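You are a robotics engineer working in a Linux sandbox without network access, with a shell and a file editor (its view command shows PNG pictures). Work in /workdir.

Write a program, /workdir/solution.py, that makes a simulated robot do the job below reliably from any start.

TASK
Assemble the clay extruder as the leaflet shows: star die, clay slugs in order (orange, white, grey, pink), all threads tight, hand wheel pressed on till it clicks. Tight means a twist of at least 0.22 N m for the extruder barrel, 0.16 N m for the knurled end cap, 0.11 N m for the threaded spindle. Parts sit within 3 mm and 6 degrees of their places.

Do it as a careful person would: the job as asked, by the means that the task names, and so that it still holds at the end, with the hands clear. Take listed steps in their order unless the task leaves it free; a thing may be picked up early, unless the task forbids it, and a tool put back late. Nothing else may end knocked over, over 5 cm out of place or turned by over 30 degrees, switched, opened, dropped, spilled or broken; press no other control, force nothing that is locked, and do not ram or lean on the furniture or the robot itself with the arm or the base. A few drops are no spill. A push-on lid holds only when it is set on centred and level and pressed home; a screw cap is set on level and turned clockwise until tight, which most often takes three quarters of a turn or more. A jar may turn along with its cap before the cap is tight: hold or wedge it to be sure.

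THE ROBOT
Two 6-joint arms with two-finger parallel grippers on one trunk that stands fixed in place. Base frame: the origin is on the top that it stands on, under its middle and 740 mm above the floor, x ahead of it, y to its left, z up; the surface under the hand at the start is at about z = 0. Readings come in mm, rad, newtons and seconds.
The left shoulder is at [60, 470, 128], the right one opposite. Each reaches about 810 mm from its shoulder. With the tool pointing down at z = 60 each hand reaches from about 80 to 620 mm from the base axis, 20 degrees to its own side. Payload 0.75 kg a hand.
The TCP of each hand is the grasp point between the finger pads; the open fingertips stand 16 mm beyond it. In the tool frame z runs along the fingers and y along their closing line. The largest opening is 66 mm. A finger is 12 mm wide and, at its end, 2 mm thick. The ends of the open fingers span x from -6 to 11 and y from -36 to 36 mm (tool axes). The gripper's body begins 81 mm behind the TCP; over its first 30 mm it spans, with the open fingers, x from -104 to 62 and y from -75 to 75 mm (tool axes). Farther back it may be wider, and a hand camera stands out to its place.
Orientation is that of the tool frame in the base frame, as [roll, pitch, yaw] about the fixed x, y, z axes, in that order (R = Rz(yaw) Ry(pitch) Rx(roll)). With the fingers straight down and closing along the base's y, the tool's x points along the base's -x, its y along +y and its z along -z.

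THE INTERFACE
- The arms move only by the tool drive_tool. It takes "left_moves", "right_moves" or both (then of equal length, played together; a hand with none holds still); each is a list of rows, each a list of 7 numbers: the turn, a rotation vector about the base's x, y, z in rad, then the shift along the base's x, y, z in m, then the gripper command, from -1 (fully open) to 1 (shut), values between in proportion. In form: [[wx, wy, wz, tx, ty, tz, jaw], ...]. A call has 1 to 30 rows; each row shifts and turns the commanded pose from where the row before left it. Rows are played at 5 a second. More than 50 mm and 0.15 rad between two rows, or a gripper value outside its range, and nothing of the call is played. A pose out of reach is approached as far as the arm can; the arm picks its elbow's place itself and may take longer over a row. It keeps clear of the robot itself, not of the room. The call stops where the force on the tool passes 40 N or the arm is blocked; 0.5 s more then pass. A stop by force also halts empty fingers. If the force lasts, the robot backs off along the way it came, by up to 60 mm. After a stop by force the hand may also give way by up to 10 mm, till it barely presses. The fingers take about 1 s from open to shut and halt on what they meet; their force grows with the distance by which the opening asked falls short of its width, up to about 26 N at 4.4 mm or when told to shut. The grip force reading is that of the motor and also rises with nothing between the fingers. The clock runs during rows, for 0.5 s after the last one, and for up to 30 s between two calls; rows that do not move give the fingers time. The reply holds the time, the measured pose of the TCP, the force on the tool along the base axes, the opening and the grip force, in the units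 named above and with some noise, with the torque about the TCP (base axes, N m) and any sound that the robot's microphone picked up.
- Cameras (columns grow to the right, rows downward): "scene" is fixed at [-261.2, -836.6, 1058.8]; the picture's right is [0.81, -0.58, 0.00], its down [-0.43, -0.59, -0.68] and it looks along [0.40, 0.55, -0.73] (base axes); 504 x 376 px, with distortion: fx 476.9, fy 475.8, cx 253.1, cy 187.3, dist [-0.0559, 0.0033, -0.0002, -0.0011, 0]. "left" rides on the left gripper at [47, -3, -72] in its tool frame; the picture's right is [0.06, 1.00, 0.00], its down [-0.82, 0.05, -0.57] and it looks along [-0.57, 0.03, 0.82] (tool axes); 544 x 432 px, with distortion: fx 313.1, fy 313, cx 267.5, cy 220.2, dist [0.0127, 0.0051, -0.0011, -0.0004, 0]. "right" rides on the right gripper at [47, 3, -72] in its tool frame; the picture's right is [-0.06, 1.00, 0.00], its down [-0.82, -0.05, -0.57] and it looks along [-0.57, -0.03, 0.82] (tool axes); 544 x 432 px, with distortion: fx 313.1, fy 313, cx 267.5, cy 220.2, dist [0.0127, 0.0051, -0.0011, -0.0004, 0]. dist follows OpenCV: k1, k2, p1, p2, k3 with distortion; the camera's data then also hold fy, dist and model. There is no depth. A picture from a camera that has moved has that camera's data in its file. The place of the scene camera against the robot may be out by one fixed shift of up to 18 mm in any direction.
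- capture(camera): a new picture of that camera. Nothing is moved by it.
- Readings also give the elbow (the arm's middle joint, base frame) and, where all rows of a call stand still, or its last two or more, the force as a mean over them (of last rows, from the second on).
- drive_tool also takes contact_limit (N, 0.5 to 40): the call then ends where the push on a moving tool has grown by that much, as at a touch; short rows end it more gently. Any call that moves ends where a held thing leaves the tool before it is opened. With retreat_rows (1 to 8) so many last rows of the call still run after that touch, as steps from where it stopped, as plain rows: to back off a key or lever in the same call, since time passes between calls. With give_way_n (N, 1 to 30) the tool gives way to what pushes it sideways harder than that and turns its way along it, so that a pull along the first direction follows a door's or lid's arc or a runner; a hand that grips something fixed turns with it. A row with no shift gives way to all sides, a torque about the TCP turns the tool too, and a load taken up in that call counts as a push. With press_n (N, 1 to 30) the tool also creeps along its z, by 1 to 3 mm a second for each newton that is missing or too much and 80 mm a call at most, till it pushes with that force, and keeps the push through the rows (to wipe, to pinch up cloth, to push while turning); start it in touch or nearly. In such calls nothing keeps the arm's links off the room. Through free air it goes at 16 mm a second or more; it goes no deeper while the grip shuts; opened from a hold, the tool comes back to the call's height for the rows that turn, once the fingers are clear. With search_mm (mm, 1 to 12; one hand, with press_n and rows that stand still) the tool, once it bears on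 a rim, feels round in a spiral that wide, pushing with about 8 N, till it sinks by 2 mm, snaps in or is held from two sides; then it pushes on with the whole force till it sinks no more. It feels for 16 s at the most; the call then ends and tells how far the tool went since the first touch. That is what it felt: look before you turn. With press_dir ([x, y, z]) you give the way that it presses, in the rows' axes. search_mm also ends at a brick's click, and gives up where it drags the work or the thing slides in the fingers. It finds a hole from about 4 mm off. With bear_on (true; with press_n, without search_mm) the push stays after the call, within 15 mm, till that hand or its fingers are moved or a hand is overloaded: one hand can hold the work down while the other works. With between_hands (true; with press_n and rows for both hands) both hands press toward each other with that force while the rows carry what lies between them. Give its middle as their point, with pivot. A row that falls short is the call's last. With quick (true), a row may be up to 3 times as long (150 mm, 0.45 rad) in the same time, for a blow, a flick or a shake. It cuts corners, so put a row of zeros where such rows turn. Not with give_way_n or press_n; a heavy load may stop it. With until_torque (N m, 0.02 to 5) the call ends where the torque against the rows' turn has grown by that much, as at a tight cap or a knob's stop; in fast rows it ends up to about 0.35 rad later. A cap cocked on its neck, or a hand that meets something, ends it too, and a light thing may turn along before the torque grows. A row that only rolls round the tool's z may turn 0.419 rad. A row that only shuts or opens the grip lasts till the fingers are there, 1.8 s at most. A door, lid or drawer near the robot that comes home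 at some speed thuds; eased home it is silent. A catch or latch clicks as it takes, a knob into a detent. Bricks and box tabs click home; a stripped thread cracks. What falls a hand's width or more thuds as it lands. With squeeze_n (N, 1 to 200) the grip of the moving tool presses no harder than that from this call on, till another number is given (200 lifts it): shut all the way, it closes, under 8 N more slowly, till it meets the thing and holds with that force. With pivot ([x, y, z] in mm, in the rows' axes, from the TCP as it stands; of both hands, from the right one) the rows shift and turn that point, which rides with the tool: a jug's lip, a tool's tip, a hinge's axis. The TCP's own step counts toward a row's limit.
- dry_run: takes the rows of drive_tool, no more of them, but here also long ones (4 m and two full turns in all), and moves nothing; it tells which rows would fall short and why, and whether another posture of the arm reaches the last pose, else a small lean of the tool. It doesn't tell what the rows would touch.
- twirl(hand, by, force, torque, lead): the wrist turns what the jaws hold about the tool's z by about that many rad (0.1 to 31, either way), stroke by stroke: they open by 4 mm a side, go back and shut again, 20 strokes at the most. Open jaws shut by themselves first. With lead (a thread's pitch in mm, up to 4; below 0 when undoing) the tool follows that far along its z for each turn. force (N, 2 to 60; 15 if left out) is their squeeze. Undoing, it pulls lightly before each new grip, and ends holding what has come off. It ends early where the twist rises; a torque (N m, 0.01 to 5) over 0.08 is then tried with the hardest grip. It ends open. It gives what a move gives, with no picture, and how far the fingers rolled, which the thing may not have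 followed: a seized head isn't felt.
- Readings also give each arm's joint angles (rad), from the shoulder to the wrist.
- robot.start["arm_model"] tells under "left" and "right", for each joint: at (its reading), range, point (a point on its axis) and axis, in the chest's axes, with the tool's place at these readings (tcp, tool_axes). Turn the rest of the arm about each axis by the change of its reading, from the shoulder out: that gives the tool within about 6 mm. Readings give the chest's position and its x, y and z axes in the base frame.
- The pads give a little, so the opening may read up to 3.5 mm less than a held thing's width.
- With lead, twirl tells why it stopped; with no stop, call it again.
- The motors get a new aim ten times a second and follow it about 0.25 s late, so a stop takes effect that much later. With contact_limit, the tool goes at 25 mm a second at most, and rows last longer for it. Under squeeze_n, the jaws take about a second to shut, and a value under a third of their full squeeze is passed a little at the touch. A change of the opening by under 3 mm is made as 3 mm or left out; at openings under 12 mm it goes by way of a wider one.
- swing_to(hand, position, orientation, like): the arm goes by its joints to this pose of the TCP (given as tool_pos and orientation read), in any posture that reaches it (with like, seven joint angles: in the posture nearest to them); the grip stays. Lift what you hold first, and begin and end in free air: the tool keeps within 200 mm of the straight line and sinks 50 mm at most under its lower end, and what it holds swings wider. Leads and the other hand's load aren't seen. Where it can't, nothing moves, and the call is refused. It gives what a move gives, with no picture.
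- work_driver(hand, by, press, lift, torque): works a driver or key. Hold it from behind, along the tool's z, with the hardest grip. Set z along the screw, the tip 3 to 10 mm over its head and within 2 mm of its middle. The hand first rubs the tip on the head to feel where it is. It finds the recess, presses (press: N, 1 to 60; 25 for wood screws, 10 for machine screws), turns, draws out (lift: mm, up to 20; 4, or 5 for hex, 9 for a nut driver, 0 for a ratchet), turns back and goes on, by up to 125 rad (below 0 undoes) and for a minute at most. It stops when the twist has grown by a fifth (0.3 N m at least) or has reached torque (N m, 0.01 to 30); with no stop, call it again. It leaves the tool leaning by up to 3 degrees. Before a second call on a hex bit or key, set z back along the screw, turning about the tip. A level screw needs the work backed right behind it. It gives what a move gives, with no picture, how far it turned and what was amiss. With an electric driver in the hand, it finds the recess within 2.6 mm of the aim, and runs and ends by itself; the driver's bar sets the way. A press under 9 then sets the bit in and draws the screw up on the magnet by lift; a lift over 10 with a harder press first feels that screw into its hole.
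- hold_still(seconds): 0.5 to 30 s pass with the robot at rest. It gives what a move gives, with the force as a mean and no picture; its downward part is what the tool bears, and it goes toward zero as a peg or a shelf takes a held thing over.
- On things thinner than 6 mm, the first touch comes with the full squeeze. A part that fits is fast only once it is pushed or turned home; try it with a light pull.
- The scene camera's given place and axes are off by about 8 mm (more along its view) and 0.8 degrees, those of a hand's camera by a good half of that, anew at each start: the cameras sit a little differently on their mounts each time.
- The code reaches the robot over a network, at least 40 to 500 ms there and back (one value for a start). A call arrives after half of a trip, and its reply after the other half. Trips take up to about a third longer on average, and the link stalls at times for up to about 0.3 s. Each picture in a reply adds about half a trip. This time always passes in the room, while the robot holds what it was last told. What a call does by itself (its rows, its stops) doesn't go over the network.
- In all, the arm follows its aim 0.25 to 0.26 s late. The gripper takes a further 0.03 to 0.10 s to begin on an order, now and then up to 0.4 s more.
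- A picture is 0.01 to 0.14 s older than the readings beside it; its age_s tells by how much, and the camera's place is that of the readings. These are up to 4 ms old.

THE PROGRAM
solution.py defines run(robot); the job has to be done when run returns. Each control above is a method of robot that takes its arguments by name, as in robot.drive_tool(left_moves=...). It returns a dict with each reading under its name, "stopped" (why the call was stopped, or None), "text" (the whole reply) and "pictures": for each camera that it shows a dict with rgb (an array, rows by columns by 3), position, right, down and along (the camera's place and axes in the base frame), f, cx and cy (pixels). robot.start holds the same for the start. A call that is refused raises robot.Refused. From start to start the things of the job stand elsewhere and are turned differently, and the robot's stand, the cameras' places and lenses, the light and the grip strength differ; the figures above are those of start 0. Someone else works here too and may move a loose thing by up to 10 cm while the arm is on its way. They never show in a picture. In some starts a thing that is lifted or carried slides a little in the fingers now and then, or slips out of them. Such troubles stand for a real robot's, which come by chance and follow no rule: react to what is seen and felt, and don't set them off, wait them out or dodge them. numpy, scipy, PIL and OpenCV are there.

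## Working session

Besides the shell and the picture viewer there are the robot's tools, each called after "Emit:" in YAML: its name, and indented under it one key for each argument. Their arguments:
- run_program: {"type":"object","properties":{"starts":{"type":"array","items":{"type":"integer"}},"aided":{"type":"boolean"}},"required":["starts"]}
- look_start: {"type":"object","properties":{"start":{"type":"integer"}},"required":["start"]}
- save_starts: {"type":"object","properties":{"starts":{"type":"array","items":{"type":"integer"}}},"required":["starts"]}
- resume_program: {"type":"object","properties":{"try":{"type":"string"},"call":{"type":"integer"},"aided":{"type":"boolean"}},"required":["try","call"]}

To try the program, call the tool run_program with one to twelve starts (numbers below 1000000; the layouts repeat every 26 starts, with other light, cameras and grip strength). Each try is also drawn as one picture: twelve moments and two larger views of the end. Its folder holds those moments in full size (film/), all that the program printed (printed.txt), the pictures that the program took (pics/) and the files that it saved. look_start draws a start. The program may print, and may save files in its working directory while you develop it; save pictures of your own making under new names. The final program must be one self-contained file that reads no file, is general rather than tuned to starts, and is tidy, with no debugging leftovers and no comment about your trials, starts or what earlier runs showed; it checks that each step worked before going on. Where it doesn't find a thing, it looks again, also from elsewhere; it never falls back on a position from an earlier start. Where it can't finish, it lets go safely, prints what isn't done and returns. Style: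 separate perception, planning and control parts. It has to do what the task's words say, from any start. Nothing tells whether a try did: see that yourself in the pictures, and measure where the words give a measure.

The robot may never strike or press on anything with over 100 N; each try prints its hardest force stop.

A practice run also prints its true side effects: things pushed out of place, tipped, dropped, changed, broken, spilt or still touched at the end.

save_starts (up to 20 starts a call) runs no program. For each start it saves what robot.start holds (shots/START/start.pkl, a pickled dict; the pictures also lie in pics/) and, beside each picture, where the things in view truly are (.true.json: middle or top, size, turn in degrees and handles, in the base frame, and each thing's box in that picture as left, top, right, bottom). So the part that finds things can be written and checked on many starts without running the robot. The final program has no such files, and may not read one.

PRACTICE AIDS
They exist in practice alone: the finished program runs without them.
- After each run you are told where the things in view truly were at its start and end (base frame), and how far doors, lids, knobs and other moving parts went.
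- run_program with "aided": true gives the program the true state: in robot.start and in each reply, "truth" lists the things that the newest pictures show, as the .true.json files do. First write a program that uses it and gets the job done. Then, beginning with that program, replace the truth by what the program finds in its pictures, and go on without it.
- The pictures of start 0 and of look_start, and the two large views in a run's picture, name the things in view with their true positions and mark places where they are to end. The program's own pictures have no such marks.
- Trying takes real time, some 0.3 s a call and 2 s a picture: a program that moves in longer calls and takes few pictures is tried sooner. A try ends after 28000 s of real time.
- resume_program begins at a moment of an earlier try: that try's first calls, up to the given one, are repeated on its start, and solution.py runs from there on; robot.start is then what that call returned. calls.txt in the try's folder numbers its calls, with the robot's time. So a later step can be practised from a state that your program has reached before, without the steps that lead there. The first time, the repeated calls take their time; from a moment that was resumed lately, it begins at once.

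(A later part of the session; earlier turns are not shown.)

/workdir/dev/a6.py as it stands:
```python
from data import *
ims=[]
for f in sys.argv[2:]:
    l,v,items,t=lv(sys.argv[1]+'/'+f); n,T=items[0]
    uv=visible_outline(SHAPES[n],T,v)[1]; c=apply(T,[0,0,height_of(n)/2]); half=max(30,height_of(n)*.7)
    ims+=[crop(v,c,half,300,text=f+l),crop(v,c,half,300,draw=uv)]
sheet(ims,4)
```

Emit:
run_program:
  starts: [95,96,97,98,99,100,101,102,103,104]

```text
start 95: the program ran to its end; ended at 1382 s after 664 calls; force stops 0; side effects: none; picture: runs/059_start95/film.png
truly, at the start (base frame, mm): cast extruder stand middle [351.0, 0.0, 31.0], turned -90.0 degrees; six-sided die holder middle [291.0, 160.0, 27.0], turned -90.0 degrees; star die middle [151.0, 34.0, 5.0], turned 121.0 degrees; orange clay slug middle [322.0, -344.0, 17.0], turned 155.0 degrees; white clay slug middle [215.0, -265.0, 17.0], turned -10.0 degrees; grey clay slug middle [222.0, -20.0, 17.0], turned 139.0 degrees; pink clay slug middle [464.0, -134.0, 17.0], turned -139.0 degrees; extruder piston middle [328.0, -281.0, 18.0], turned -25.0 degrees; extruder barrel middle [451.0, 105.0, 26.0], turned 174.0 degrees; knurled end cap middle [458.0, -14.0, 21.0], turned -139.0 degrees; threaded spindle middle [437.0, -372.0, 20.0], turned -158.0 degrees; hand wheel middle [485.0, 225.0, 19.0], turned -58.0 degrees; spindle block middle [441.0, -270.0, 32.0], turned -90.0 degrees; extruder ware board middle [371.0, 0.0, 5.0], turned -90.0 degrees; square die middle [291.0, 325.0, 14.0], turned -90.0 degrees; clay extruder leaflet middle [648.0, 25.0, 133.0], turned -89.0 degrees
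truly, at the end (base frame, mm): cast extruder stand middle [308.0, -156.0, 31.0], turned -93.0 degrees; six-sided die holder middle [308.0, -156.0, 55.0], turned -155.0 degrees; extruder barrel middle [308.0, -156.0, 110.0], turned -77.0 degrees; hand wheel middle [308.0, -156.0, 252.0], turned -132.0 degrees; square die middle [290.0, 323.0, 14.0], turned -90.0 degrees; spindle block middle [440.0, -272.0, 32.0], turned -90.0 degrees; sealed red paint pot middle [666.0, -427.0, 31.0], turned -78.0 degrees; terracotta pinch bowl middle [666.0, 503.0, 26.0], turned -90.0 degrees
The extruder is assembled.

start 96: the program ran to its end; ended at 1248 s after 639 calls; force stops 0; side effects: none; picture: runs/059_start96/film.png
truly, at the start (base frame, mm): cast extruder stand middle [356.0, -40.0, 31.0], turned 84.0 degrees; six-sided die holder middle [288.0, 83.0, 27.0], turned -88.0 degrees; star die middle [228.0, 189.0, 14.0], turned -80.0 degrees; orange clay slug middle [205.0, 52.0, 17.0], turned -169.0 degrees; white clay slug middle [263.0, -268.0, 17.0], turned -86.0 degrees; grey clay slug middle [311.0, -369.0, 17.0], turned -58.0 degrees; pink clay slug middle [378.0, -250.0, 17.0], turned -48.0 degrees; extruder piston middle [357.0, -444.0, 18.0], turned -2.0 degrees; extruder barrel middle [503.0, 3.0, 26.0], turned 114.0 degrees; knurled end cap middle [346.0, -184.0, 21.0], turned 167.0 degrees; threaded spindle middle [416.0, -438.0, 20.0], turned 101.0 degrees; hand wheel middle [431.0, 222.0, 19.0], turned 24.0 degrees; extruder ware board middle [372.0, -75.0, 5.0], turned -88.0 degrees; square die middle [283.0, 248.0, 14.0], turned -88.0 degrees; spindle block middle [449.0, -343.0, 32.0], turned -88.0 degrees; clay extruder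 leaflet middle [644.0, -50.0, 133.0], turned -90.0 degrees
truly, at the end (base frame, mm): cast extruder stand middle [302.0, -152.0, 31.0], turned 88.0 degrees; six-sided die holder middle [302.0, -152.0, 55.0], turned -153.0 degrees; extruder barrel middle [302.0, -152.0, 110.0], turned 177.0 degrees; knurled end cap middle [302.0, -152.0, 159.0], turned 168.0 degrees; hand wheel middle [302.0, -152.0, 252.0], turned -35.0 degrees; spindle block middle [447.0, -345.0, 32.0], turned -88.0 degrees; square die middle [283.0, 247.0, 14.0], turned -88.0 degrees; sealed red paint pot middle [666.0, -477.0, 31.0], turned -78.0 degrees; terracotta pinch bowl middle [666.0, 453.0, 26.0], turned -90.0 degrees
Trouble with 'put the pink slug in': the pink slug slipped out of the right hand
The extruder is assembled.

start 97: the program ran to its end; ended at 1421 s after 690 calls; force stops 0; side effects: none; picture: runs/059_start97/film.png
truly, at the start (base frame, mm): cast extruder stand middle [351.0, 0.0, 31.0], turned -90.0 degrees; six-sided die holder middle [291.0, 160.0, 27.0], turned -90.0 degrees; star die middle [149.0, -61.0, 5.0], turned -64.0 degrees; orange clay slug middle [182.0, -160.0, 8.0], turned -42.0 degrees; white clay slug middle [242.0, -192.0, 17.0], turned 10.0 degrees; grey clay slug middle [259.0, -271.0, 17.0], turned 94.0 degrees; pink clay slug middle [485.0, 18.0, 17.0], turned -159.0 degrees; extruder piston middle [340.0, -120.0, 18.0], turned -92.0 degrees; extruder barrel middle [392.0, 145.0, 26.0], turned 152.0 degrees; knurled end cap middle [486.0, 140.0, 21.0], turned 0.0 degrees; threaded spindle middle [400.0, -379.0, 20.0], turned 141.0 degrees; hand wheel middle [440.0, 341.0, 19.0], turned 139.0 degrees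; extruder ware board middle [371.0, 0.0, 5.0], turned -90.0 degrees; spindle block middle [441.0, -270.0, 32.0], turned -90.0 degrees; square die middle [291.0, 325.0, 14.0], turned -90.0 degrees; clay extruder leaflet middle [644.0, 0.0, 133.0], turned -90.0 degrees
truly, at the end (base frame, mm): cast extruder stand middle [341.0, -143.0, 31.0], turned -94.0 degrees; six-sided die holder middle [341.0, -143.0, 55.0], turned -155.0 degrees; extruder barrel middle [341.0, -143.0, 110.0], turned -47.0 degrees; knurled end cap middle [341.0, -143.0, 159.0], turned -72.0 degrees; threaded spindle middle [341.0, -143.0, 200.0], turned -31.0 degrees; hand wheel middle [341.0, -143.0, 252.0], turned 53.0 degrees; square die middle [291.0, 324.0, 14.0], turned -90.0 degrees; spindle block middle [439.0, -272.0, 32.0], turned -90.0 degrees; terracotta pinch bowl middle [666.0, 503.0, 26.0], turned -90.0 degrees
The extruder is assembled.

start 98: the program ran to its end; ended at 1766 s after 909 calls; force stops 0; side effects: none; picture: runs/059_start98/film.png
truly, at the start (base frame, mm): cast extruder stand middle [351.0, 0.0, 31.0], turned -90.0 degrees; six-sided die holder middle [291.0, 160.0, 27.0], turned -90.0 degrees; star die middle [241.0, -21.0, 14.0], turned -28.0 degrees; orange clay slug middle [236.0, -91.0, 17.0], turned -72.0 degrees; white clay slug middle [113.0, -98.0, 8.0], turned 99.0 degrees; grey clay slug middle [319.0, -161.0, 17.0], turned -105.0 degrees; pink clay slug middle [392.0, 112.0, 17.0], turned 177.0 degrees; extruder piston middle [339.0, -403.0, 18.0], turned -12.0 degrees; extruder barrel middle [497.0, 8.0, 26.0], turned 15.0 degrees; knurled end cap middle [503.0, -158.0, 21.0], turned -20.0 degrees; threaded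 spindle middle [567.0, -229.0, 14.0], turned -122.0 degrees; hand wheel middle [493.0, 231.0, 19.0], turned 8.0 degrees; extruder ware board middle [371.0, 0.0, 5.0], turned -90.0 degrees; spindle block middle [441.0, -270.0, 32.0], turned -90.0 degrees; square die middle [291.0, 325.0, 14.0], turned -90.0 degrees; clay extruder leaflet middle [644.0, 0.0, 133.0], turned -90.0 degrees
truly, at the end (base frame, mm): cast extruder stand middle [338.0, -137.0, 31.0], turned -91.0 degrees; six-sided die holder middle [338.0, -137.0, 55.0], turned -152.0 degrees; extruder barrel middle [338.0, -137.0, 110.0], turned -3.0 degrees; knurled end cap middle [338.0, -137.0, 159.0], turned 22.0 degrees; threaded spindle middle [338.0, -137.0, 200.0], turned 45.0 degrees; hand wheel middle [338.0, -137.0, 252.0], turned -24.0 degrees; square die middle [291.0, 324.0, 14.0], turned -90.0 degrees; spindle block middle [437.0, -274.0, 32.0], turned -90.0 degrees; sealed red paint pot middle [666.0, -427.0, 31.0], turned -78.0 degrees; terracotta pinch bowl middle [666.0, 503.0, 26.0], turned -90.0 degrees
Trouble with 'put the star die in': the star die does not go into the holder
Trouble with 'press the hand wheel on': the wheel does not go over the spindle's end
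Trouble with 'press the hand wheel on': the wheel does not go over the spindle's end
The extruder is assembled.

start 99: the program ran to its end; ended at 1515 s after 702 calls; force stops 0; side effects: none; picture: runs/059_start99/film.png
truly, at the start (base frame, mm): cast extruder stand middle [360.0, 19.0, 31.0], turned -7.0 degrees; six-sided die holder middle [289.0, 169.0, 27.0], turned -92.0 degrees; star die middle [195.0, -56.0, 13.0], turned 126.0 degrees; orange clay slug middle [254.0, -63.0, 17.0], turned 8.0 degrees; white clay slug middle [233.0, -396.0, 17.0], turned -151.0 degrees; grey clay slug middle [215.0, -175.0, 17.0], turned 134.0 degrees; pink clay slug middle [509.0, -30.0, 17.0], turned 14.0 degrees; extruder piston middle [330.0, -293.0, 18.0], turned 10.0 degrees; extruder barrel middle [499.0, 109.0, 26.0], turned -130.0 degrees; knurled end cap middle [419.0, -140.0, 21.0], turned 29.0 degrees; threaded spindle middle [521.0, -260.0, 16.0], turned 17.0 degrees; hand wheel middle [389.0, 346.0, 19.0], turned 156.0 degrees; spindle block middle [427.0, -265.0, 32.0], turned -92.0 degrees; extruder ware board middle [364.0, 7.0, 5.0], turned -92.0 degrees; square die middle [293.0, 334.0, 14.0], turned -92.0 degrees; clay extruder leaflet middle [644.0, 0.0, 133.0], turned -90.0 degrees
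truly, at the end (base frame, mm): cast extruder stand middle [290.0, -119.0, 31.0], turned 4.0 degrees; six-sided die holder middle [290.0, -119.0, 55.0], turned -118.0 degrees; extruder barrel middle [290.0, -119.0, 110.0], turned -31.0 degrees; knurled end cap middle [290.0, -119.0, 159.0], turned 41.0 degrees; hand wheel middle [290.0, -119.0, 252.0], turned 84.0 degrees; square die middle [292.0, 333.0, 14.0], turned -92.0 degrees; spindle block middle [425.0, -267.0, 32.0], turned -91.0 degrees; terracotta pinch bowl middle [666.0, 503.0, 26.0], turned -90.0 degrees; sealed red paint pot middle [666.0, -427.0, 31.0], turned -78.0 degrees
Trouble with 'put the grey slug in': the grey slug slipped out of the right hand
Trouble with 'screw the spindle tight': the spindle does not go into the block
The extruder is assembled.

start 100: the program ran to its end; ended at 1419 s after 640 calls; force stops 0; side effects: none; picture: runs/059_start100/film.png
truly, at the start (base frame, mm): cast extruder stand middle [370.0, -120.0, 31.0], turned 92.0 degrees; six-sided die holder middle [291.0, 160.0, 27.0], turned -90.0 degrees; star die middle [140.0, 30.0, 5.0], turned 63.0 degrees; orange clay slug middle [83.0, -269.0, 8.0], turned -38.0 degrees; white clay slug middle [255.0, -133.0, 17.0], turned 176.0 degrees; grey clay slug middle [314.0, -382.0, 17.0], turned 11.0 degrees; pink clay slug middle [504.0, 80.0, 17.0], turned -121.0 degrees; extruder piston middle [328.0, -262.0, 18.0], turned 163.0 degrees; extruder barrel middle [390.0, 151.0, 26.0], turned -100.0 degrees; knurled end cap middle [478.0, -76.0, 21.0], turned 96.0 degrees; threaded spindle middle [387.0, -372.0, 20.0], turned 15.0 degrees; hand wheel middle [421.0, 319.0, 19.0], turned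 134.0 degrees; spindle block middle [441.0, -270.0, 32.0], turned -90.0 degrees; extruder ware board middle [371.0, 0.0, 5.0], turned -90.0 degrees; square die middle [291.0, 325.0, 14.0], turned -90.0 degrees; clay extruder leaflet middle [644.0, 0.0, 133.0], turned -90.0 degrees
truly, at the end (base frame, mm): cast extruder stand middle [290.0, -144.0, 31.0], turned 74.0 degrees; six-sided die holder middle [290.0, -144.0, 55.0], turned -108.0 degrees; extruder barrel middle [290.0, -144.0, 110.0], turned 169.0 degrees; knurled end cap middle [290.0, -144.0, 159.0], turned 106.0 degrees; threaded spindle middle [290.0, -144.0, 200.0], turned -23.0 degrees; hand wheel middle [290.0, -144.0, 252.0], turned 62.0 degrees; square die middle [291.0, 325.0, 14.0], turned -90.0 degrees; spindle block middle [439.0, -271.0, 32.0], turned -90.0 degrees; sealed red paint pot middle [666.0, -427.0, 31.0], turned -78.0 degrees; terracotta pinch bowl middle [666.0, 503.0, 26.0], turned -90.0 degrees
The extruder is assembled.

start 101: the program ran to its end; ended at 1494 s after 640 calls; force stops 0; side effects: none; picture: runs/059_start101/film.png
truly, at the start (base frame, mm): cast extruder stand middle [350.0, -10.0, 31.0], turned -91.0 degrees; star die middle [256.0, 155.0, 14.0], turned -93.0 degrees; orange clay slug middle [268.0, -416.0, 17.0], turned 91.0 degrees; white clay slug middle [209.0, -401.0, 17.0], turned -112.0 degrees; grey clay slug middle [250.0, -68.0, 17.0], turned -128.0 degrees; pink clay slug middle [372.0, -159.0, 17.0], turned -95.0 degrees; extruder piston middle [328.0, -322.0, 18.0], turned 80.0 degrees; extruder barrel middle [473.0, -29.0, 26.0], turned -87.0 degrees; knurled end cap middle [361.0, 134.0, 21.0], turned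 31.0 degrees; threaded spindle middle [510.0, -276.0, 20.0], turned -121.0 degrees; hand wheel middle [464.0, 222.0, 19.0], turned 164.0 degrees; spindle block middle [436.0, -281.0, 32.0], turned -91.0 degrees; extruder ware board middle [370.0, -10.0, 5.0], turned -91.0 degrees; square die middle [294.0, 316.0, 14.0], turned -91.0 degrees; clay extruder leaflet middle [644.0, 0.0, 133.0], turned -90.0 degrees; sealed green paint pot middle [691.0, -347.0, 31.0], turned -78.0 degrees
truly, at the end (base frame, mm): cast extruder stand middle [356.0, -149.0, 31.0], turned -93.0 degrees; six-sided die holder middle [356.0, -149.0, 55.0], turned 26.0 degrees; extruder barrel middle [356.0, -149.0, 110.0], turned 165.0 degrees; knurled end cap middle [356.0, -149.0, 159.0], turned -34.0 degrees; threaded spindle middle [356.0, -149.0, 200.0], turned -5.0 degrees; hand wheel middle [356.0, -149.0, 252.0], turned 89.0 degrees; square die middle [294.0, 315.0, 14.0], turned -91.0 degrees; spindle block middle [434.0, -283.0, 32.0], turned -91.0 degrees; sealed red paint pot middle [666.0, -427.0, 31.0], turned -78.0 degrees
The extruder is assembled.

start 102: the program ran to its end; ended at 1281 s after 648 calls; force stops 0; side effects: none; picture: runs/059_start102/film.png
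truly, at the start (base frame, mm): cast extruder stand middle [346.0, -17.0, 31.0], turned -89.0 degrees; six-sided die holder middle [283.0, 142.0, 27.0], turned -89.0 degrees; star die middle [210.0, 92.0, 14.0], turned -101.0 degrees; orange clay slug middle [207.0, -19.0, 17.0], turned -107.0 degrees; white clay slug middle [206.0, -152.0, 17.0], turned 82.0 degrees; grey clay slug middle [248.0, -104.0, 17.0], turned -80.0 degrees; pink clay slug middle [457.0, -111.0, 17.0], turned -149.0 degrees; extruder piston middle [337.0, -301.0, 18.0], turned -147.0 degrees; extruder barrel middle [482.0, 132.0, 26.0], turned -90.0 degrees; knurled end cap middle [473.0, 48.0, 21.0], turned -139.0 degrees; threaded spindle middle [384.0, -409.0, 20.0], turned -18.0 degrees; hand wheel middle [519.0, 270.0, 19.0], turned 46.0 degrees; extruder ware board middle [366.0, -16.0, 5.0], turned -89.0 degrees; square die middle [281.0, 307.0, 14.0], turned -89.0 degrees; clay extruder leaflet middle [644.0, 0.0, 133.0], turned -90.0 degrees; spindle block middle [441.0, -285.0, 32.0], turned -89.0 degrees
truly, at the end (base frame, mm): cast extruder stand middle [359.0, -155.0, 31.0], turned -87.0 degrees; six-sided die holder middle [359.0, -155.0, 55.0], turned -88.0 degrees; extruder barrel middle [359.0, -155.0, 110.0], turned 78.0 degrees; knurled end cap middle [359.0, -155.0, 159.0], turned 156.0 degrees; threaded spindle middle [359.0, -155.0, 200.0], turned -24.0 degrees; hand wheel middle [359.0, -155.0, 252.0], turned -42.0 degrees; square die middle [281.0, 306.0, 14.0], turned -89.0 degrees; spindle block middle [437.0, -289.0, 32.0], turned -88.0 degrees; sealed red paint pot middle [666.0, -427.0, 31.0], turned -78.0 degrees; terracotta pinch bowl middle [666.0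, 503.0, 26.0], turned -90.0 degrees
The extruder is assembled.

start 103: the program ran to its end; ended at 1562 s after 727 calls; force stops 0; side effects: none; picture: runs/059_start103/film.png
truly, at the start (base frame, mm): cast extruder stand middle [367.0, 21.0, 31.0], turned -89.0 degrees; six-sided die holder middle [291.0, 160.0, 27.0], turned -90.0 degrees; star die middle [227.0, 321.0, 14.0], turned -117.0 degrees; orange clay slug middle [218.0, 50.0, 17.0], turned 172.0 degrees; white clay slug middle [209.0, -291.0, 17.0], turned 35.0 degrees; grey clay slug middle [319.0, -307.0, 17.0], turned -109.0 degrees; pink clay slug middle [481.0, 24.0, 17.0], turned 140.0 degrees; extruder piston middle [361.0, -223.0, 18.0], turned 8.0 degrees; extruder barrel middle [460.0, 143.0, 26.0], turned 155.0 degrees; knurled end cap middle [350.0, -125.0, 21.0], turned 80.0 degrees; threaded spindle middle [435.0, -368.0, 20.0], turned 68.0 degrees; hand wheel middle [502.0, 226.0, 19.0], turned -177.0 degrees; extruder ware board middle [371.0, 0.0, 5.0], turned -90.0 degrees; spindle block middle [441.0, -270.0, 32.0], turned -90.0 degrees; square die middle [291.0, 325.0, 14.0], turned -90.0 degrees; clay extruder leaflet middle [644.0, 0.0, 133.0], turned -90.0 degrees
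truly, at the end (base frame, mm): cast extruder stand middle [277.0, -125.0, 31.0], turned -84.0 degrees; six-sided die holder middle [277.0, -125.0, 55.0], turned -146.0 degrees; extruder barrel middle [277.0, -125.0, 110.0], turned -125.0 degrees; knurled end cap middle [277.0, -125.0, 159.0], turned 100.0 degrees; threaded spindle middle [277.0, -125.0, 200.0], turned 147.0 degrees; hand wheel middle [277.0, -125.0, 252.0], turned 99.0 degrees; square die middle [290.0, 324.0, 14.0], turned -90.0 degrees; spindle block middle [439.0, -272.0, 32.0], turned -90.0 degrees; sealed red paint pot middle [666.0, -427.0, 31.0], turned -78.0 degrees
Trouble with 'seat the die holder': the holder slipped out of the right hand
Trouble with 'put the star die in': the star die slipped out of the right hand
Trouble with 'screw the spindle tight': the spindle slipped out of the right hand
The extruder is assembled.

start 104: the program ran to its end; ended at 1521 s after 737 calls; force stops 0; side effects: none; picture: runs/059_start104/film.png
truly, at the start (base frame, mm): cast extruder stand middle [300.0, -148.0, 31.0], turned -98.0 degrees; six-sided die holder middle [240.0, 126.0, 27.0], turned -90.0 degrees; star die middle [141.0, 134.0, 9.0], turned 88.0 degrees; orange clay slug middle [144.0, -110.0, 13.0], turned -38.0 degrees; white clay slug middle [195.0, -402.0, 17.0], turned 18.0 degrees; grey clay slug middle [99.0, -22.0, 8.0], turned -73.0 degrees; pink clay slug middle [458.0, -50.0, 17.0], turned -152.0 degrees; extruder piston middle [281.0, -404.0, 18.0], turned 66.0 degrees; extruder barrel middle [342.0, 75.0, 26.0], turned 73.0 degrees; knurled end cap middle [436.0, -115.0, 21.0], turned -55.0 degrees; threaded spindle middle [397.0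, -413.0, 20.0], turned -68.0 degrees; hand wheel middle [396.0, 279.0, 19.0], turned -14.0 degrees; extruder ware board middle [320.0, -35.0, 5.0], turned -90.0 degrees; clay extruder leaflet middle [594.0, -50.0, 133.0], turned -90.0 degrees; spindle block middle [389.0, -305.0, 32.0], turned -90.0 degrees; square die middle [241.0, 291.0, 14.0], turned -90.0 degrees
truly, at the end (base frame, mm): cast extruder stand middle [300.0, -148.0, 31.0], turned -98.0 degrees; six-sided die holder middle [300.0, -148.0, 55.0], turned -100.0 degrees; extruder barrel middle [300.0, -148.0, 110.0], turned -11.0 degrees; knurled end cap middle [300.0, -148.0, 159.0], turned -45.0 degrees; hand wheel middle [300.0, -148.0, 252.0], turned -89.0 degrees; spindle block middle [387.0, -306.0, 32.0], turned -90.0 degrees; square die middle [241.0, 290.0, 14.0], turned -90.0 degrees; sealed red paint pot middle [616.0, -477.0, 31.0], turned -78.0 degrees; terracotta pinch bowl middle [616.0, 453.0, 26.0], turned -90.0 degrees; sealed green paint pot middle [641.0, -397.0, 31.0], turned -78.0 degrees
Trouble with 'screw the barrel tight': the barrel slipped out of the left hand
Trouble with 'screw the barrel tight': the barrel slipped out of the left hand
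The extruder is assembled.
```

```bash
cd /workdir/dev; python3 sm.py 059; cd ../runs;  for s in 95 96 97 98 99 100 101 102 103 104; do echo "$s $(head -1 059_start$s/log.txt | grep -o '\(white\|grey\) slug [^;]*' | sed 's/q[0-9.]* !! at//' | tr '\n' ' ') shade: $(grep -o 'shade .*' 059_start$s/log.txt | tr '\n' ' ')"; done
```

```text
059_start95 done 13 t 1377.3 relay 8 setdown 8 push 1 flip 1 surv 0 near 3 tw 0.34 0.36 0.28 tube 1/.96 -4/.89 -3/.87 -1/.83 -2/.78 -3/.72 wheel 
059_start96 done 13 t 1243.7 relay 8 setdown 10 push 1 flip 1 surv 0 near 1 tw 0.38 0.38 0.25 tube 1/.96 -5/.86 -3/.85 -1/.85 -2/.79 1/.65 wheel 
      TROUBLE put the pink slug in the pink slug slipped out of the right hand
059_start97 done 13 t 1416.0 relay 10 setdown 11 push 1 flip 1 surv 0 near 2 tw 0.36 0.38 0.26 tube 1/.96 -1/.87 -2/.85 0/.86 -1/.81 -2/.73 wheel 
      SLID barrel
059_start98 done 13 t 1761.1 relay 13 setdown 17 push 1 flip 1 surv 0 near 2 tw 0.31 0.42 0.23 tube 3/.95 -3/.85 0/.86 -1/.82 0/.78 -1/.67 wheel 
      TROUBLE put the star die in the star die does not go into the holder
      TROUBLE press the hand wheel on the wheel does not go over the spindle's end
      TROUBLE press the hand wheel on the wheel does not go over the spindle's end
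059_start99 done 13 t 1509.7 relay 11 setdown 11 push 1 flip 0 surv 0 near 2 tw 0.37 0.39 0.22 tube 3/.93 -4/.81 -2/.81 -3/.75 -1/.73 -1/.71 wheel 
      #254 HEARD thud
      TROUBLE put the grey slug in the grey slug slipped out of the right hand
      TROUBLE screw the spindle tight the spindle does not go into the block
059_start100 done 13 t 1413.4 relay 9 setdown 9 push 1 flip 1 surv 0 near 2 tw 0.39 0.41 0.32 tube 2/.95 -4/.81 -2/.81 -1/.79 -1/.76 -2/.77 wheel 
059_start101 done 13 t 1488.1 relay 10 setdown 10 push 1 flip 1 surv 0 near 1 tw 0.41 0.39 0.26 tube 2/.97 -3/.90 -1/.85 0/.84 0/.84 -3/.70 wheel 
059_start102 done 13 t 1275.8 relay 10 setdown 10 push 1 flip 1 surv 0 near 3 tw 0.39 0.43 0.23 tube 1/.96 -3/.87 -1/.87 -1/.85 -2/.78 -2/.71 wheel 
      #329 HEARD thud
059_start103 done 13 t 1556.5 relay 9 setdown 8 push 1 flip 0 surv 0 near 2 tw 0.39 0.34 0.22 tube 2/.95 -2/.85 -3/.86 -1/.85 -1/.83 -1/.76 wheel 
      TROUBLE seat the die holder the holder slipped out of the right hand
      TROUBLE put the star die in the star die slipped out of the right hand
      #353 HEARD thud
      TROUBLE screw the spindle tight the spindle slipped out of the right hand
059_start104 done 13 t 1516.3 relay 14 setdown 12 push 0 flip 1 surv 0 near 2 tw 0.37 0.36 0.23 tube 1/.94 -3/.88 -1/.89 0/.83 -1/.80 -3/.73 wheel 
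      TROUBLE screw the barrel tight the barrel slipped out of the left hand
      TROUBLE screw the barrel tight the barrel slipped out of the left hand
      #406 HEARD thud
95 white slug  [ 212. -263.   17.] grey slug  [220. -19.  17.]  shade: shade 0.19 
96 white slug  [ 266. -264.   17.] grey slug  [ 315. -365.   17.]  shade: shade 0.17 
97 white slug  [ 241. -189.   17.] grey slug  [ 259. -268.   17.]  shade: shade 0.06 
98 white slug  [ 114. -100.    9.] grey slug  [ 320. -163.   17.]  shade: shade 0.06 
99 white slug  [ 240. -393.   17.] grey slug  [ 220. -173.   17.]  shade: shade 0.19 
100 white slug  [ 256. -133.   17.] grey slug  [ 314. -382.   17.]  shade: shade 0.07 
101 white slug  [ 204. -399.   17.] grey slug  [246. -66.  17.]  shade: shade 0.09 
102 white slug  [ 200. -154.   17.] grey slug  [ 241. -107.   17.]  shade: shade 0.07 
103 white slug  [ 210. -288.   17.] grey slug  [ 320. -303.   17.]  shade: shade 0.18 
104 white slug  [ 198. -403.   17.] grey slug  [103. -23.   7.]  shade: shade 0.22 
```

```bash
cd /workdir/runs; awk '/DONE screw the spindle/{f=1} f' 059_start98/log.txt | grep -v "settle\|FOUND" | cut -c1-200 | head -70
```

```text
DONE screw the spindle tight
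relay wheel tool [497.3 227.4  28.4] tilt 0.0 yaw 156.0 held [ 1.5  0.  19. ] tilt 0.0 yaw 180.0 66.0
hover wheel left [496.1 229.8  79.2] tilt 0.6 yaw 156.7 seen [496.3 227.7   8.9] tilt 0.0 yaw -24.1 moved [ 0.32 -0.25 -0.5 ] q 1.19 
  gripped 53.0 27.9 held [ 2.   0.9 19.3] tilt 0.3 yaw -179.9 
    fits 0.83 0.84 0.84 [ 1.5 -0.  18.7] tilt 1.3 yaw -179.7
  in hand [ 1.5  0.  18.9] tilt 0.4 yaw -179.9 [-0.    0.01 -1.  ] 0.83 opening 53.0 at [494.1 228.8  45.3] tilt 1.4 yaw -23.9 
set down wheel standing [150.  -0.   0.] tilt 0.0 yaw -75.1 [150.2  -1.4  18.9] tilt 0.4 yaw 105.0
    fits 0.87 0.88 0.88 [ 1.5 -0.1 18.6] tilt 0.8 yaw -179.9
  in hand [ 1.5 -0.1 18.7] tilt 0.5 yaw -179.9 [ 0.    0.01 -1.  ] 0.87 opening 53.0 at [150.6  -0.5  39.5] tilt 1.3 yaw -75.4 
hover wheel right [149.9  -2.5  71.5] tilt 0.8 yaw -98.3 seen [150.2  -2.5  16.8] tilt 0.0 yaw 180.0 moved [-0.51 -1.2  16.81] q 0.96 
relay wheel tool [159.1   1.7  17.7] tilt 35.0 yaw -154.6 held [7.6 0.  6.4] tilt 35.0 yaw 0.0 66.0
hover wheel right [190.5  18.3  61.7] tilt 34.8 yaw -155.7 seen [150.5  -2.4  16.1] tilt 0.0 yaw -154.5 moved [ 0.31  0.16 -0.68] q 1.06 
  gripped 52.7 28.4 held [7.8 0.1 6.6] tilt 34.8 yaw -0.6 
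    fits 0.94 0.95 0.95 [ 7.4 -0.   6.4] tilt 34.6 yaw -0.7
  in hand [7.5 0.  6.4] tilt 34.8 yaw -0.6 [-0.57 -0.    0.82] 0.94 opening 52.7 at [150.4  -2.4  59.3] tilt 0.7 yaw -154.4 
set down wheel lying [ 150.  -170.5   27. ] tilt 90.0 yaw 179.8 [ 150.1 -169.5   36.8] tilt 55.2 yaw 90.2
    fits 0.87 0.87 0.87 [ 7.4 -0.1  6.3] tilt 34.4 yaw -0.6
  in hand [ 7.5 -0.   6.3] tilt 34.8 yaw -0.6 [-0.57 -0.    0.82] 0.87 opening 52.7 at [ 149.7 -169.5   66.3] tilt 89.7 yaw -160.5 
relay wheel tool [ 149.6 -186.4   31.9] tilt 45.0 yaw 89.1 held [ 8.7  0.  15.7] tilt 45.0 yaw 180.0 66.0
hover wheel right [ 151.9 -222.    77.2] tilt 45.5 yaw 91.7 seen [ 150.1 -168.3   26.5] tilt 90.0 yaw -179.8 moved [ 0.43  0.89 -0.51] q 0.85 
  gripped 52.7 27.8 held [ 7.7  0.  16.5] tilt 45.1 yaw 179.6 
    fits 0.55 0.70 0.70 [ 8.2 -0.  16.9] tilt 47.7 yaw 179.7
  in hand [ 8.2 -0.  16.8] tilt 47.7 yaw 179.7 [-0.74  0.   -0.67] 0.70 opening 52.7 at [ 148.9 -168.1   70. ] tilt 87.1 yaw 98.7 
set down wheel standing [ 330.  -320.    10.7] tilt 0.0 yaw 120.3 [ 333.5 -326.    28.1] tilt 47.7 yaw -60.1
    fits 0.66 0.62 0.60 [ 8.2 -0.1 17.7] tilt 45.9 yaw 179.8
  in hand [ 8.2 -0.  16.9] tilt 47.7 yaw 179.7 [-0.74  0.   -0.67] 0.66 opening 52.7 at [ 330.9 -318.5   40.2] tilt 0.2 yaw 120.1 
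hover wheel right [ 333.6 -318.1   88.1] tilt 0.3 yaw -155.4 seen [ 332.9 -319.9   11.5] tilt 0.0 yaw 24.7 moved [ 1.41 -0.85  0.74] q 1.03 
  gripped 51.7 27.6 held [ 1.9 -0.1 20.2] tilt 0.3 yaw 179.7 
    fits 0.81 0.84 0.84 [ 2.  -0.1 18.9] tilt 0.3 yaw 179.6
  in hand [ 1.9 -0.1 19.2] tilt 0.0 yaw 179.7 [-0.  0. -1.] 0.81 opening 51.3 at [ 330.  -322.4   54.7] tilt 0.5 yaw 24.4 
    fits 0.83 0.85 0.84 [ 1.9  0.1 19.5] tilt 0.7 yaw 179.6
  in hand [ 1.9  0.  19.3] tilt 0.1 yaw 179.7 [-0. -0. -1.] 0.83 opening 51.3 at [ 311.7 -103.4  277.2] tilt 0.2 yaw 45.1 
  aim spindle [ 340.2 -140.5  146.9] tilt 0.0 yaw 88.9 moved [ 0.13 -0.64  0.89] 0.67 
    fits 0.80 0.80 0.79 [ 2.  -0.  19.1] tilt 0.4 yaw 179.7
  in hand [ 1.9 -0.  19.2] tilt 0.1 yaw 179.7 [-0. -0. -1.] 0.80 opening 51.3 at [ 343.4 -139.3  264.9] tilt 0.1 yaw 44.7 
  lowered tool [ 341.8 -139.7  277.4] tilt 0.6 yaw -135.5 F [2.8, 3.5, 4.4] M [-0.01, 0.02, 0.06] op 51.3
TROUBLE press the hand wheel on the wheel does not go over the spindle's end 
    fits 0.81 0.81 0.81 [ 2.  -0.  19.2] tilt 0.2 yaw 179.7
  in hand [ 2.  -0.  19.2] tilt 0.1 yaw 179.7 [-0. -0. -1.] 0.81 opening 51.3 at [ 340.5 -141.2  258.1] tilt 0.7 yaw 44.7 
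set down wheel standing [ 330. -320.    9.] tilt 0.0 yaw 30.3 [ 331.7 -319.    28.2] tilt 0.1 yaw -150.0
    fits 0.83 0.83 0.83 [ 2.1 -0.1 19. ] tilt 0.6 yaw 179.7
  in hand [ 2.  -0.  19.2] tilt 0.1 yaw 179.7 [-0. -0. -1.] 0.83 opening 51.3 at [ 331.4 -322.1   38.5] tilt 0.3 yaw 30.3 
hover wheel right [ 331.5 -319.7   86.5] tilt 0.3 yaw -156.3 seen [ 330.5 -319.1   12.4] tilt 0.0 yaw 23.5 moved [0.63 0.12 0.91] q 1.15 
  gripped 51.7 27.6 held [ 1.1 -0.6 19.8] tilt 0.4 yaw -179.9 
    fits 0.85 0.87 0.87 [ 0.4  0.1 18.9] tilt 1.2 yaw 179.6
  in hand [ 0.3  0.1 19.2] tilt 0.3 yaw -180.0 [-0. -0. -1.] 0.85 opening 51.7 at [ 328.2 -320.4   54.5] tilt 0.6 yaw 24.0 
    fits 0.79 0.80 0.81 [ 0.1  0.4 20. ] tilt 1.6 yaw 179.9
  in hand [ 0.3  0.2 19.3] tilt 0.3 yaw -180.0 [-0. -0. -1.] 0.79 opening 51.7 at [ 313.7 -100.2  276.7] tilt 0.2 yaw 45.3 
  aim spindle [ 340.1 -140.4  147. ] tilt 0.0 yaw 88.6 moved [-0.69 -2.74  0.97] 0.68 
    fits 0.82 0.82 0.82 [ 0.4  0.2 19.2] tilt 0.8 yaw -179.8
  in hand [ 0.3  0.2 19.3] tilt 0.3 yaw -180.0 [-0. -0. -1.] 0.82 opening 51.7 at [ 340.  -138.8  266.8] tilt 0.2 yaw 44.7 
  lowered tool [ 340.3 -140.3  277.4] tilt 0.7 yaw -135.0 F [1.3, 1.9, 2.7] M [0.0, 0.01, 0.01] op 51.7
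TROUBLE press the hand wheel on the wheel does not go over the spindle's end 
    fits 0.82 0.82 0.82 [ 0.4  0.2 19.2] tilt 0.8 yaw -180.0
  in hand [ 0.3  0.2 19.3] tilt 0.3 yaw -180.0 [-0. -0. -1.] 0.82 opening 51.7 at [ 339.8 -141.1  258.4] tilt 0.8 yaw 44.9 
set down wheel standing [ 310. -300.    9.] tilt 0.0 yaw 30.0 [ 310.3 -300.    28.3] tilt 0.3 yaw -150.0
    fits 0.87 0.87 0.87 [ 0.5  0.2 19.1] tilt 0.9 yaw -179.9
  in hand [ 0.4  0.2 19.2] tilt 0.3 yaw 180.0 [-0. -0. -1.] 0.87 opening 51.7 at [ 310.4 -302.5   38. ] tilt 0.5 yaw 30.0 
relay wheel tool [ 303.1 -294.5   26. ] tilt 35.0 yaw -48.0 held [7.6 0.  3.4] tilt 35.0 yaw 0.0 66.0
hover wheel right [ 280.6 -271.    67.3] tilt 35.0 yaw -47.6 seen [ 308.8 -300.3   26.2] tilt 0.0 yaw -47.6 moved [ 0.2   0.27 -1.32] q 1.08 
  gripped 53.4 27.4 held [ 7.6 -0.7  2.7] tilt 34.9 yaw 0.2 
    fits 0.94 0.94 0.94 [ 7.4 -0.1  2.5] tilt 35.3 yaw 0.3
  in hand [ 7.3 -0.1  2.5] tilt 34.9 yaw 0.2 [-0.57 -0.    0.82] 0.94 opening 53.4 at [ 307.  -303.5   69.3] tilt 0.9 yaw -48.2 
set down wheel lying [ 150.  -170.5   27. ] tilt 90.0 yaw -0.0 [ 150.1 -172.7   34.4] tilt 55.1 yaw 90.0
    fits 0.88 0.88 0.88 [ 7.2 -0.1  2.4] tilt 35.1 yaw 0.2
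  in hand [ 7.2 -0.   2.4] tilt 34.9 yaw 0.2 [-0.57 -0.    0.82] 0.88 opening 53.4 at [ 148.8 -168.8   56.8] tilt 89.7 yaw 106.5 
relay wheel tool [ 150.2 -187.9   31.9] tilt 45.0 yaw 90.1 held [ 8.7  0.  15.7] tilt 45.0 yaw 180.0 66.0
hover wheel right [ 152.7 -223.2   78.6] tilt 46.0 yaw 93.3 seen [ 153.  -169.2   27. ] tilt 90.0 yaw -0.2 moved [ 2.71  1.49 -0.03] q 0.95 
  gripped 53.0 27.4 held [ 9.3  0.5 16.5] tilt 45.4 yaw 179.4 
    fits 0.36 0.66 0.66 [ 6.5  0.3 17.7] tilt 44.9 yaw 179.5
```

```bash
cd /workdir/dev; ls ../runs/059_start98 | grep "wheel" | tr '\n' ' '; cat data.py; cat src/45_fit.py
```

```text
v123_hover_wheel.pkl v124_held_wheel.pkl v125_held_wheel.pkl v126_hover_wheel.pkl v127_hover_wheel.pkl v128_held_wheel.pkl v129_held_wheel.pkl v130_hover_wheel.pkl v131_held_wheel.pkl v132_held_wheel.pkl v133_hover_wheel.pkl v134_held_wheel.pkl v135_held_wheel.pkl v136_aim_wheel.pkl v137_held_wheel.pkl v138_held_wheel.pkl v139_held_wheel.pkl v141_hover_wheel.pkl v142_held_wheel.pkl v143_held_wheel.pkl v144_aim_wheel.pkl v145_held_wheel.pkl v146_held_wheel.pkl v147_held_wheel.pkl v149_hover_wheel.pkl v150_held_wheel.pkl v151_held_wheel.pkl v152_hover_wheel.pkl v153_held_wheel.pkl v154_held_wheel.pkl v155_hover_wheel.pkl v156_held_wheel.pkl v157_held_wheel.pkl v158_aim_wheel.pkl v159_held_wheel.pkl import sys,os,pickle,time,glob; sys.path.insert(0,'/workdir/dev')
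from lib import *
np.set_printoptions(precision=2,suppress=True,linewidth=200)
def mk(c,d): o=c.__new__(c); o.__dict__.update(d); return o
def dec(pic):
    pic=dict(pic)
    if pic['rgb'].ndim<3: pic['rgb']=cv2.imdecode(pic['rgb'],1)
    return pic
def lv(f):
    """label, view, items, truth"""
    if not f.startswith('/'): f=glob.glob('/workdir/runs/'+f+'*.pkl')[0]
    label,pic,kd,q,o,items,truth=pickle.load(open(f,'rb'))
    return label,View(dec(pic),mk(Kinematics,kd),q,o),items,truth
def lw(f):
    """views, kins, scene, truth; a first survey gets calibrated (cached)"""
    if not f.startswith('/'): f=glob.glob('/workdir/runs/'+f+'*.pkl')[0]
    start,out,kd,sd,truth=pickle.load(open(f,'rb')); kins={s:mk(Kinematics,d) for s,d in kd.items()}
    views=[View(dec(p),kins[s],q,o) for s,p,q,o in out]; sc=Scene(); sc.__dict__.update(sd); sc.ends_known=dict(sc.ends_known) if isinstance(sc.ends_known,dict) else {}
    if f.endswith('survey.pkl'):
        c=f[:-4]+'.cal'
        if not os.path.exists(c):
            pts=calibrate(views); pickle.dump(({s:(k.offsets,k.mount) for s,k in kins.items()},pts),open(c,'wb'))
        cal,pts=pickle.load(open(c,'rb'))
        for s,k in kins.items(): k.offsets,k.mount=cal[s]
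        for v in views: v.place()
        sc.specks=pts
    return views,kins,sc,truth
def crop(v,c,half=40,size=300,draw=None,text=None):
    uv=v.project(np.array(c,float)); s=size/2/(half*v.focal[0]/np.linalg.norm(v.eye-c))
    M=np.array([[-s,0,size/2+s*uv[0]],[0,-s,size/2+s*uv[1]]])
    im=cv2.warpAffine(v.rgb[...,::-1],M,(size,size),flags=cv2.INTER_CUBIC)
    if draw is not None:
        for p in draw: cv2.circle(im,tuple(np.round((M@[*p,1])*16).astype(int)),12,(0,0,255),-1,cv2.LINE_AA,4)
    if text: cv2.putText(im,text,(3,13),0,0.45,(0,255,255),1)
    return im
def sheet(ims,cols,out='/workdir/out/a.png'):
    while len(ims)%cols: ims.append(ims[0]*0)
    cv2.imwrite(out,np.vstack([np.hstack(ims[i:i+cols]) for i in range(0,len(ims),cols)]))
def name_of(label): return label.split('_',1)[1].replace('_',' ')
def lck(path):
    n,d,truth=pickle.load(open('/workdir/runs/'+path+'.ck','rb'))
    sc=Scene(); sc.__dict__.update(d['scene']); kins={s:mk(Kinematics,a['kin']) for s,a in d['arms'].items()}
    return sc,kins,truth


# ======================================================================================
# Perception: fitting a shape to edges
# ======================================================================================


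def visible_outline(shape, T, view, others=()):
    """Pieces of a shape's edges that a view shows: places, pixels, normals, weights and which are on the border.

    others are (shape, pose) pairs that may stand in the way. On the border the normals point outwards.
    """
    eye, pieces = apply(inverse(T), view.eye), []
    for solid in shape:
        own = solid.outline(eye)
        for other in shape:
            if other is not solid:
                own = own[~other.hides(own[:, :3], eye)]
        pieces.append(own)
    points, extents, outwards = (vectors @ T[:3, :3].T for vectors in np.split(np.vstack(pieces), 3, axis=1))
    points = points + T[:3, 3]
    uv = view.project(points)
    clear = view.shows(uv) & ((points - view.eye) @ view.camera[:3, 2] > 20)
    for other, place in others:
        back = inverse(place)
        for solid in other:
            clear[clear] = ~solid.hides(apply(back, points[clear]), apply(back, view.eye))
    points, uv, extents, outwards = points[clear], uv[clear], extents[clear], outwards[clear]
    along = view.project(points + extents / 2) - view.project(points - extents / 2)
    normals = unit(along[:, ::-1] * [1, -1])
    normals[((view.project(points + outwards) - uv) * normals).sum(1) < 0] *= -1
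    return points, uv, normals, np.minimum(np.linalg.norm(along, axis=1) / 3, 1.5), outwards.any(1)


def edges_across(view, uv, normal, reach, tint, border):
    """The four clearest edges on each line through a pixel: their offsets and strengths (0 to about 1).

    On the border of a thing of some tint, those count most that have the tint on their inner side.
    """
    steps = np.arange(-int(reach) - 1, int(reach) + 2.0)
    pixels = uv[:, None] + steps[:, None] * normal[:, None]
    du, dv = (sample(slope, pixels) / 128 for slope in view.slopes)
    nu, nv = normal.T[:, :, None, None]
    across, along = np.linalg.norm(du * nu + dv * nv, axis=-1), np.linalg.norm(dv * nu - du * nv, axis=-1)
    power = np.maximum(across ** 2 - 3 * along ** 2, 0)
    strength = power / (power + (0.035 * (sample(view.smooth, pixels).mean(-1) + 30)) ** 2) * view.shows(pixels)
    if tint:
        shares = share_of(tint, sample(against_wood(view), pixels))
        falls = cv2.filter2D(shares, -1, np.array([[1, 1, 1, 0, -1, -1, -1]]) / 3, borderType=cv2.BORDER_REPLICATE)
        strength *= 1 + np.clip(3 * falls, -0.9, 0.5) * border[:, None]
    before, at, after = across[:, :-2], across[:, 1:-1], across[:, 2:]
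    strength = strength[:, 1:-1] * (at > before) * (at >= after) * (0.5 + 0.5 * at / (at.max(1, keepdims=True) + 1e-6))
    best = np.argsort(-strength, axis=1)[:, :4]
    return [np.take_along_axis(a, best, 1) for a in (steps[1:-1] + peak_offset(before, at, after), strength)]


def edge_evidence(shape, T, views, others, reach, pivot, tint):
    """For each visible piece of edge: pixels moved per change of pose, nearby edges and a weight."""
    found = []
    for view in views:
        points, uv, normal, weight, border = visible_outline(shape, T, view, others)
        if len(points) > 5:
            slopes = np.stack([((view.project(points + 0.1 * axis) - uv) * normal).sum(1) * 10 for axis in np.eye(3)], 1)
            pixels = min(4 + reach * np.linalg.norm(slopes, axis=1).max(), 40)
            edges = edges_across(view, uv, normal, pixels, tint, border)
            found.append((np.c_[slopes, np.cross(points - pivot, slopes)], *edges, weight))
    return [np.concatenate(column) for column in zip(*found)]


def fit_shape(shape, T, views, spread, others=(), about=None, tint=None):
    """Moves a shape from a guessed pose onto the edges in some views.

    spread tells how far off the guess may be: three shifts (mm) and three turns (degrees),
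    along the axes of the pose about. Returns the pose and the share of its outline that lies on edges.
    """
    about = pose(T[:3, 3]) if about is None else about
    scale = np.kron(np.eye(2), about[:3, :3]) * (np.array(spread, float) * [1, 1, 1, DEG, DEG, DEG])
    guess, x = T, np.zeros(6)
    for reach, widths in ((1.5 * max(spread[:3]), (2.0, 1.4)), (0.5, (1.4, 1.0, 0.8)), (0.0, (0.8, 0.7, 0.7))):
        evidence = edge_evidence(shape, T, views, others, reach, about[:3, 3] + scale[:3] @ x, tint)
        if not evidence:
            return T, 0.0
        J, offsets, strengths, weights = evidence
        J, step = J @ scale, np.zeros(6)

        def support(moves, width):
            misses = offsets - moves[..., None]
            return misses, strengths * np.exp(-0.5 * (misses / width) ** 2)

        if reach > 0.5:
            pixels = np.sqrt(weights @ J ** 2 / weights.sum())
            counts = np.minimum(np.ceil(1.5 * pixels / 1.8) * (pixels > 1), 12)
            while np.prod(2 * counts + 1) > 3000:
                counts[counts.argmax()] -= 1
            grid = np.array(list(itertools.product(*(np.linspace(-1.5, 1.5, 2 * int(n) + 1) * (n > 0) for n in counts))))
            some = slice(None, None, len(J) // 250 + 1)
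            near = strengths[some] * np.exp(-0.125 * (offsets[some] - (grid @ J[some].T)[..., None]) ** 2)
            step = grid[(near.max(-1) @ weights[some] * np.exp(-0.02 * (grid ** 2).sum(1))).argmax()]
        for width in widths * 2:
            misses, votes = support(J @ step, width)
            rows, best = np.arange(len(J)), votes.argmax(1)
            trust = 0.3 * weights * votes[rows, best]
            step = step + np.linalg.solve(J.T @ (trust[:, None] * J) + np.eye(6), J.T @ (trust * misses[rows, best]) - x - step)
        x = x + step
        change = scale @ x
        T = pose(about[:3, 3] + change[:3], rot_vec(change[3:])) @ shifted(guess, -about[:3, 3])
    return T, float(support(J @ step, 1.0)[1].max(1) @ weights / (weights.sum() + 5))
```

```bash
cd /workdir/dev; python3 a6.py 059_start98 v123 v126 v127 v133 v141 v149 v155 v134
```

```text
(no output)
```

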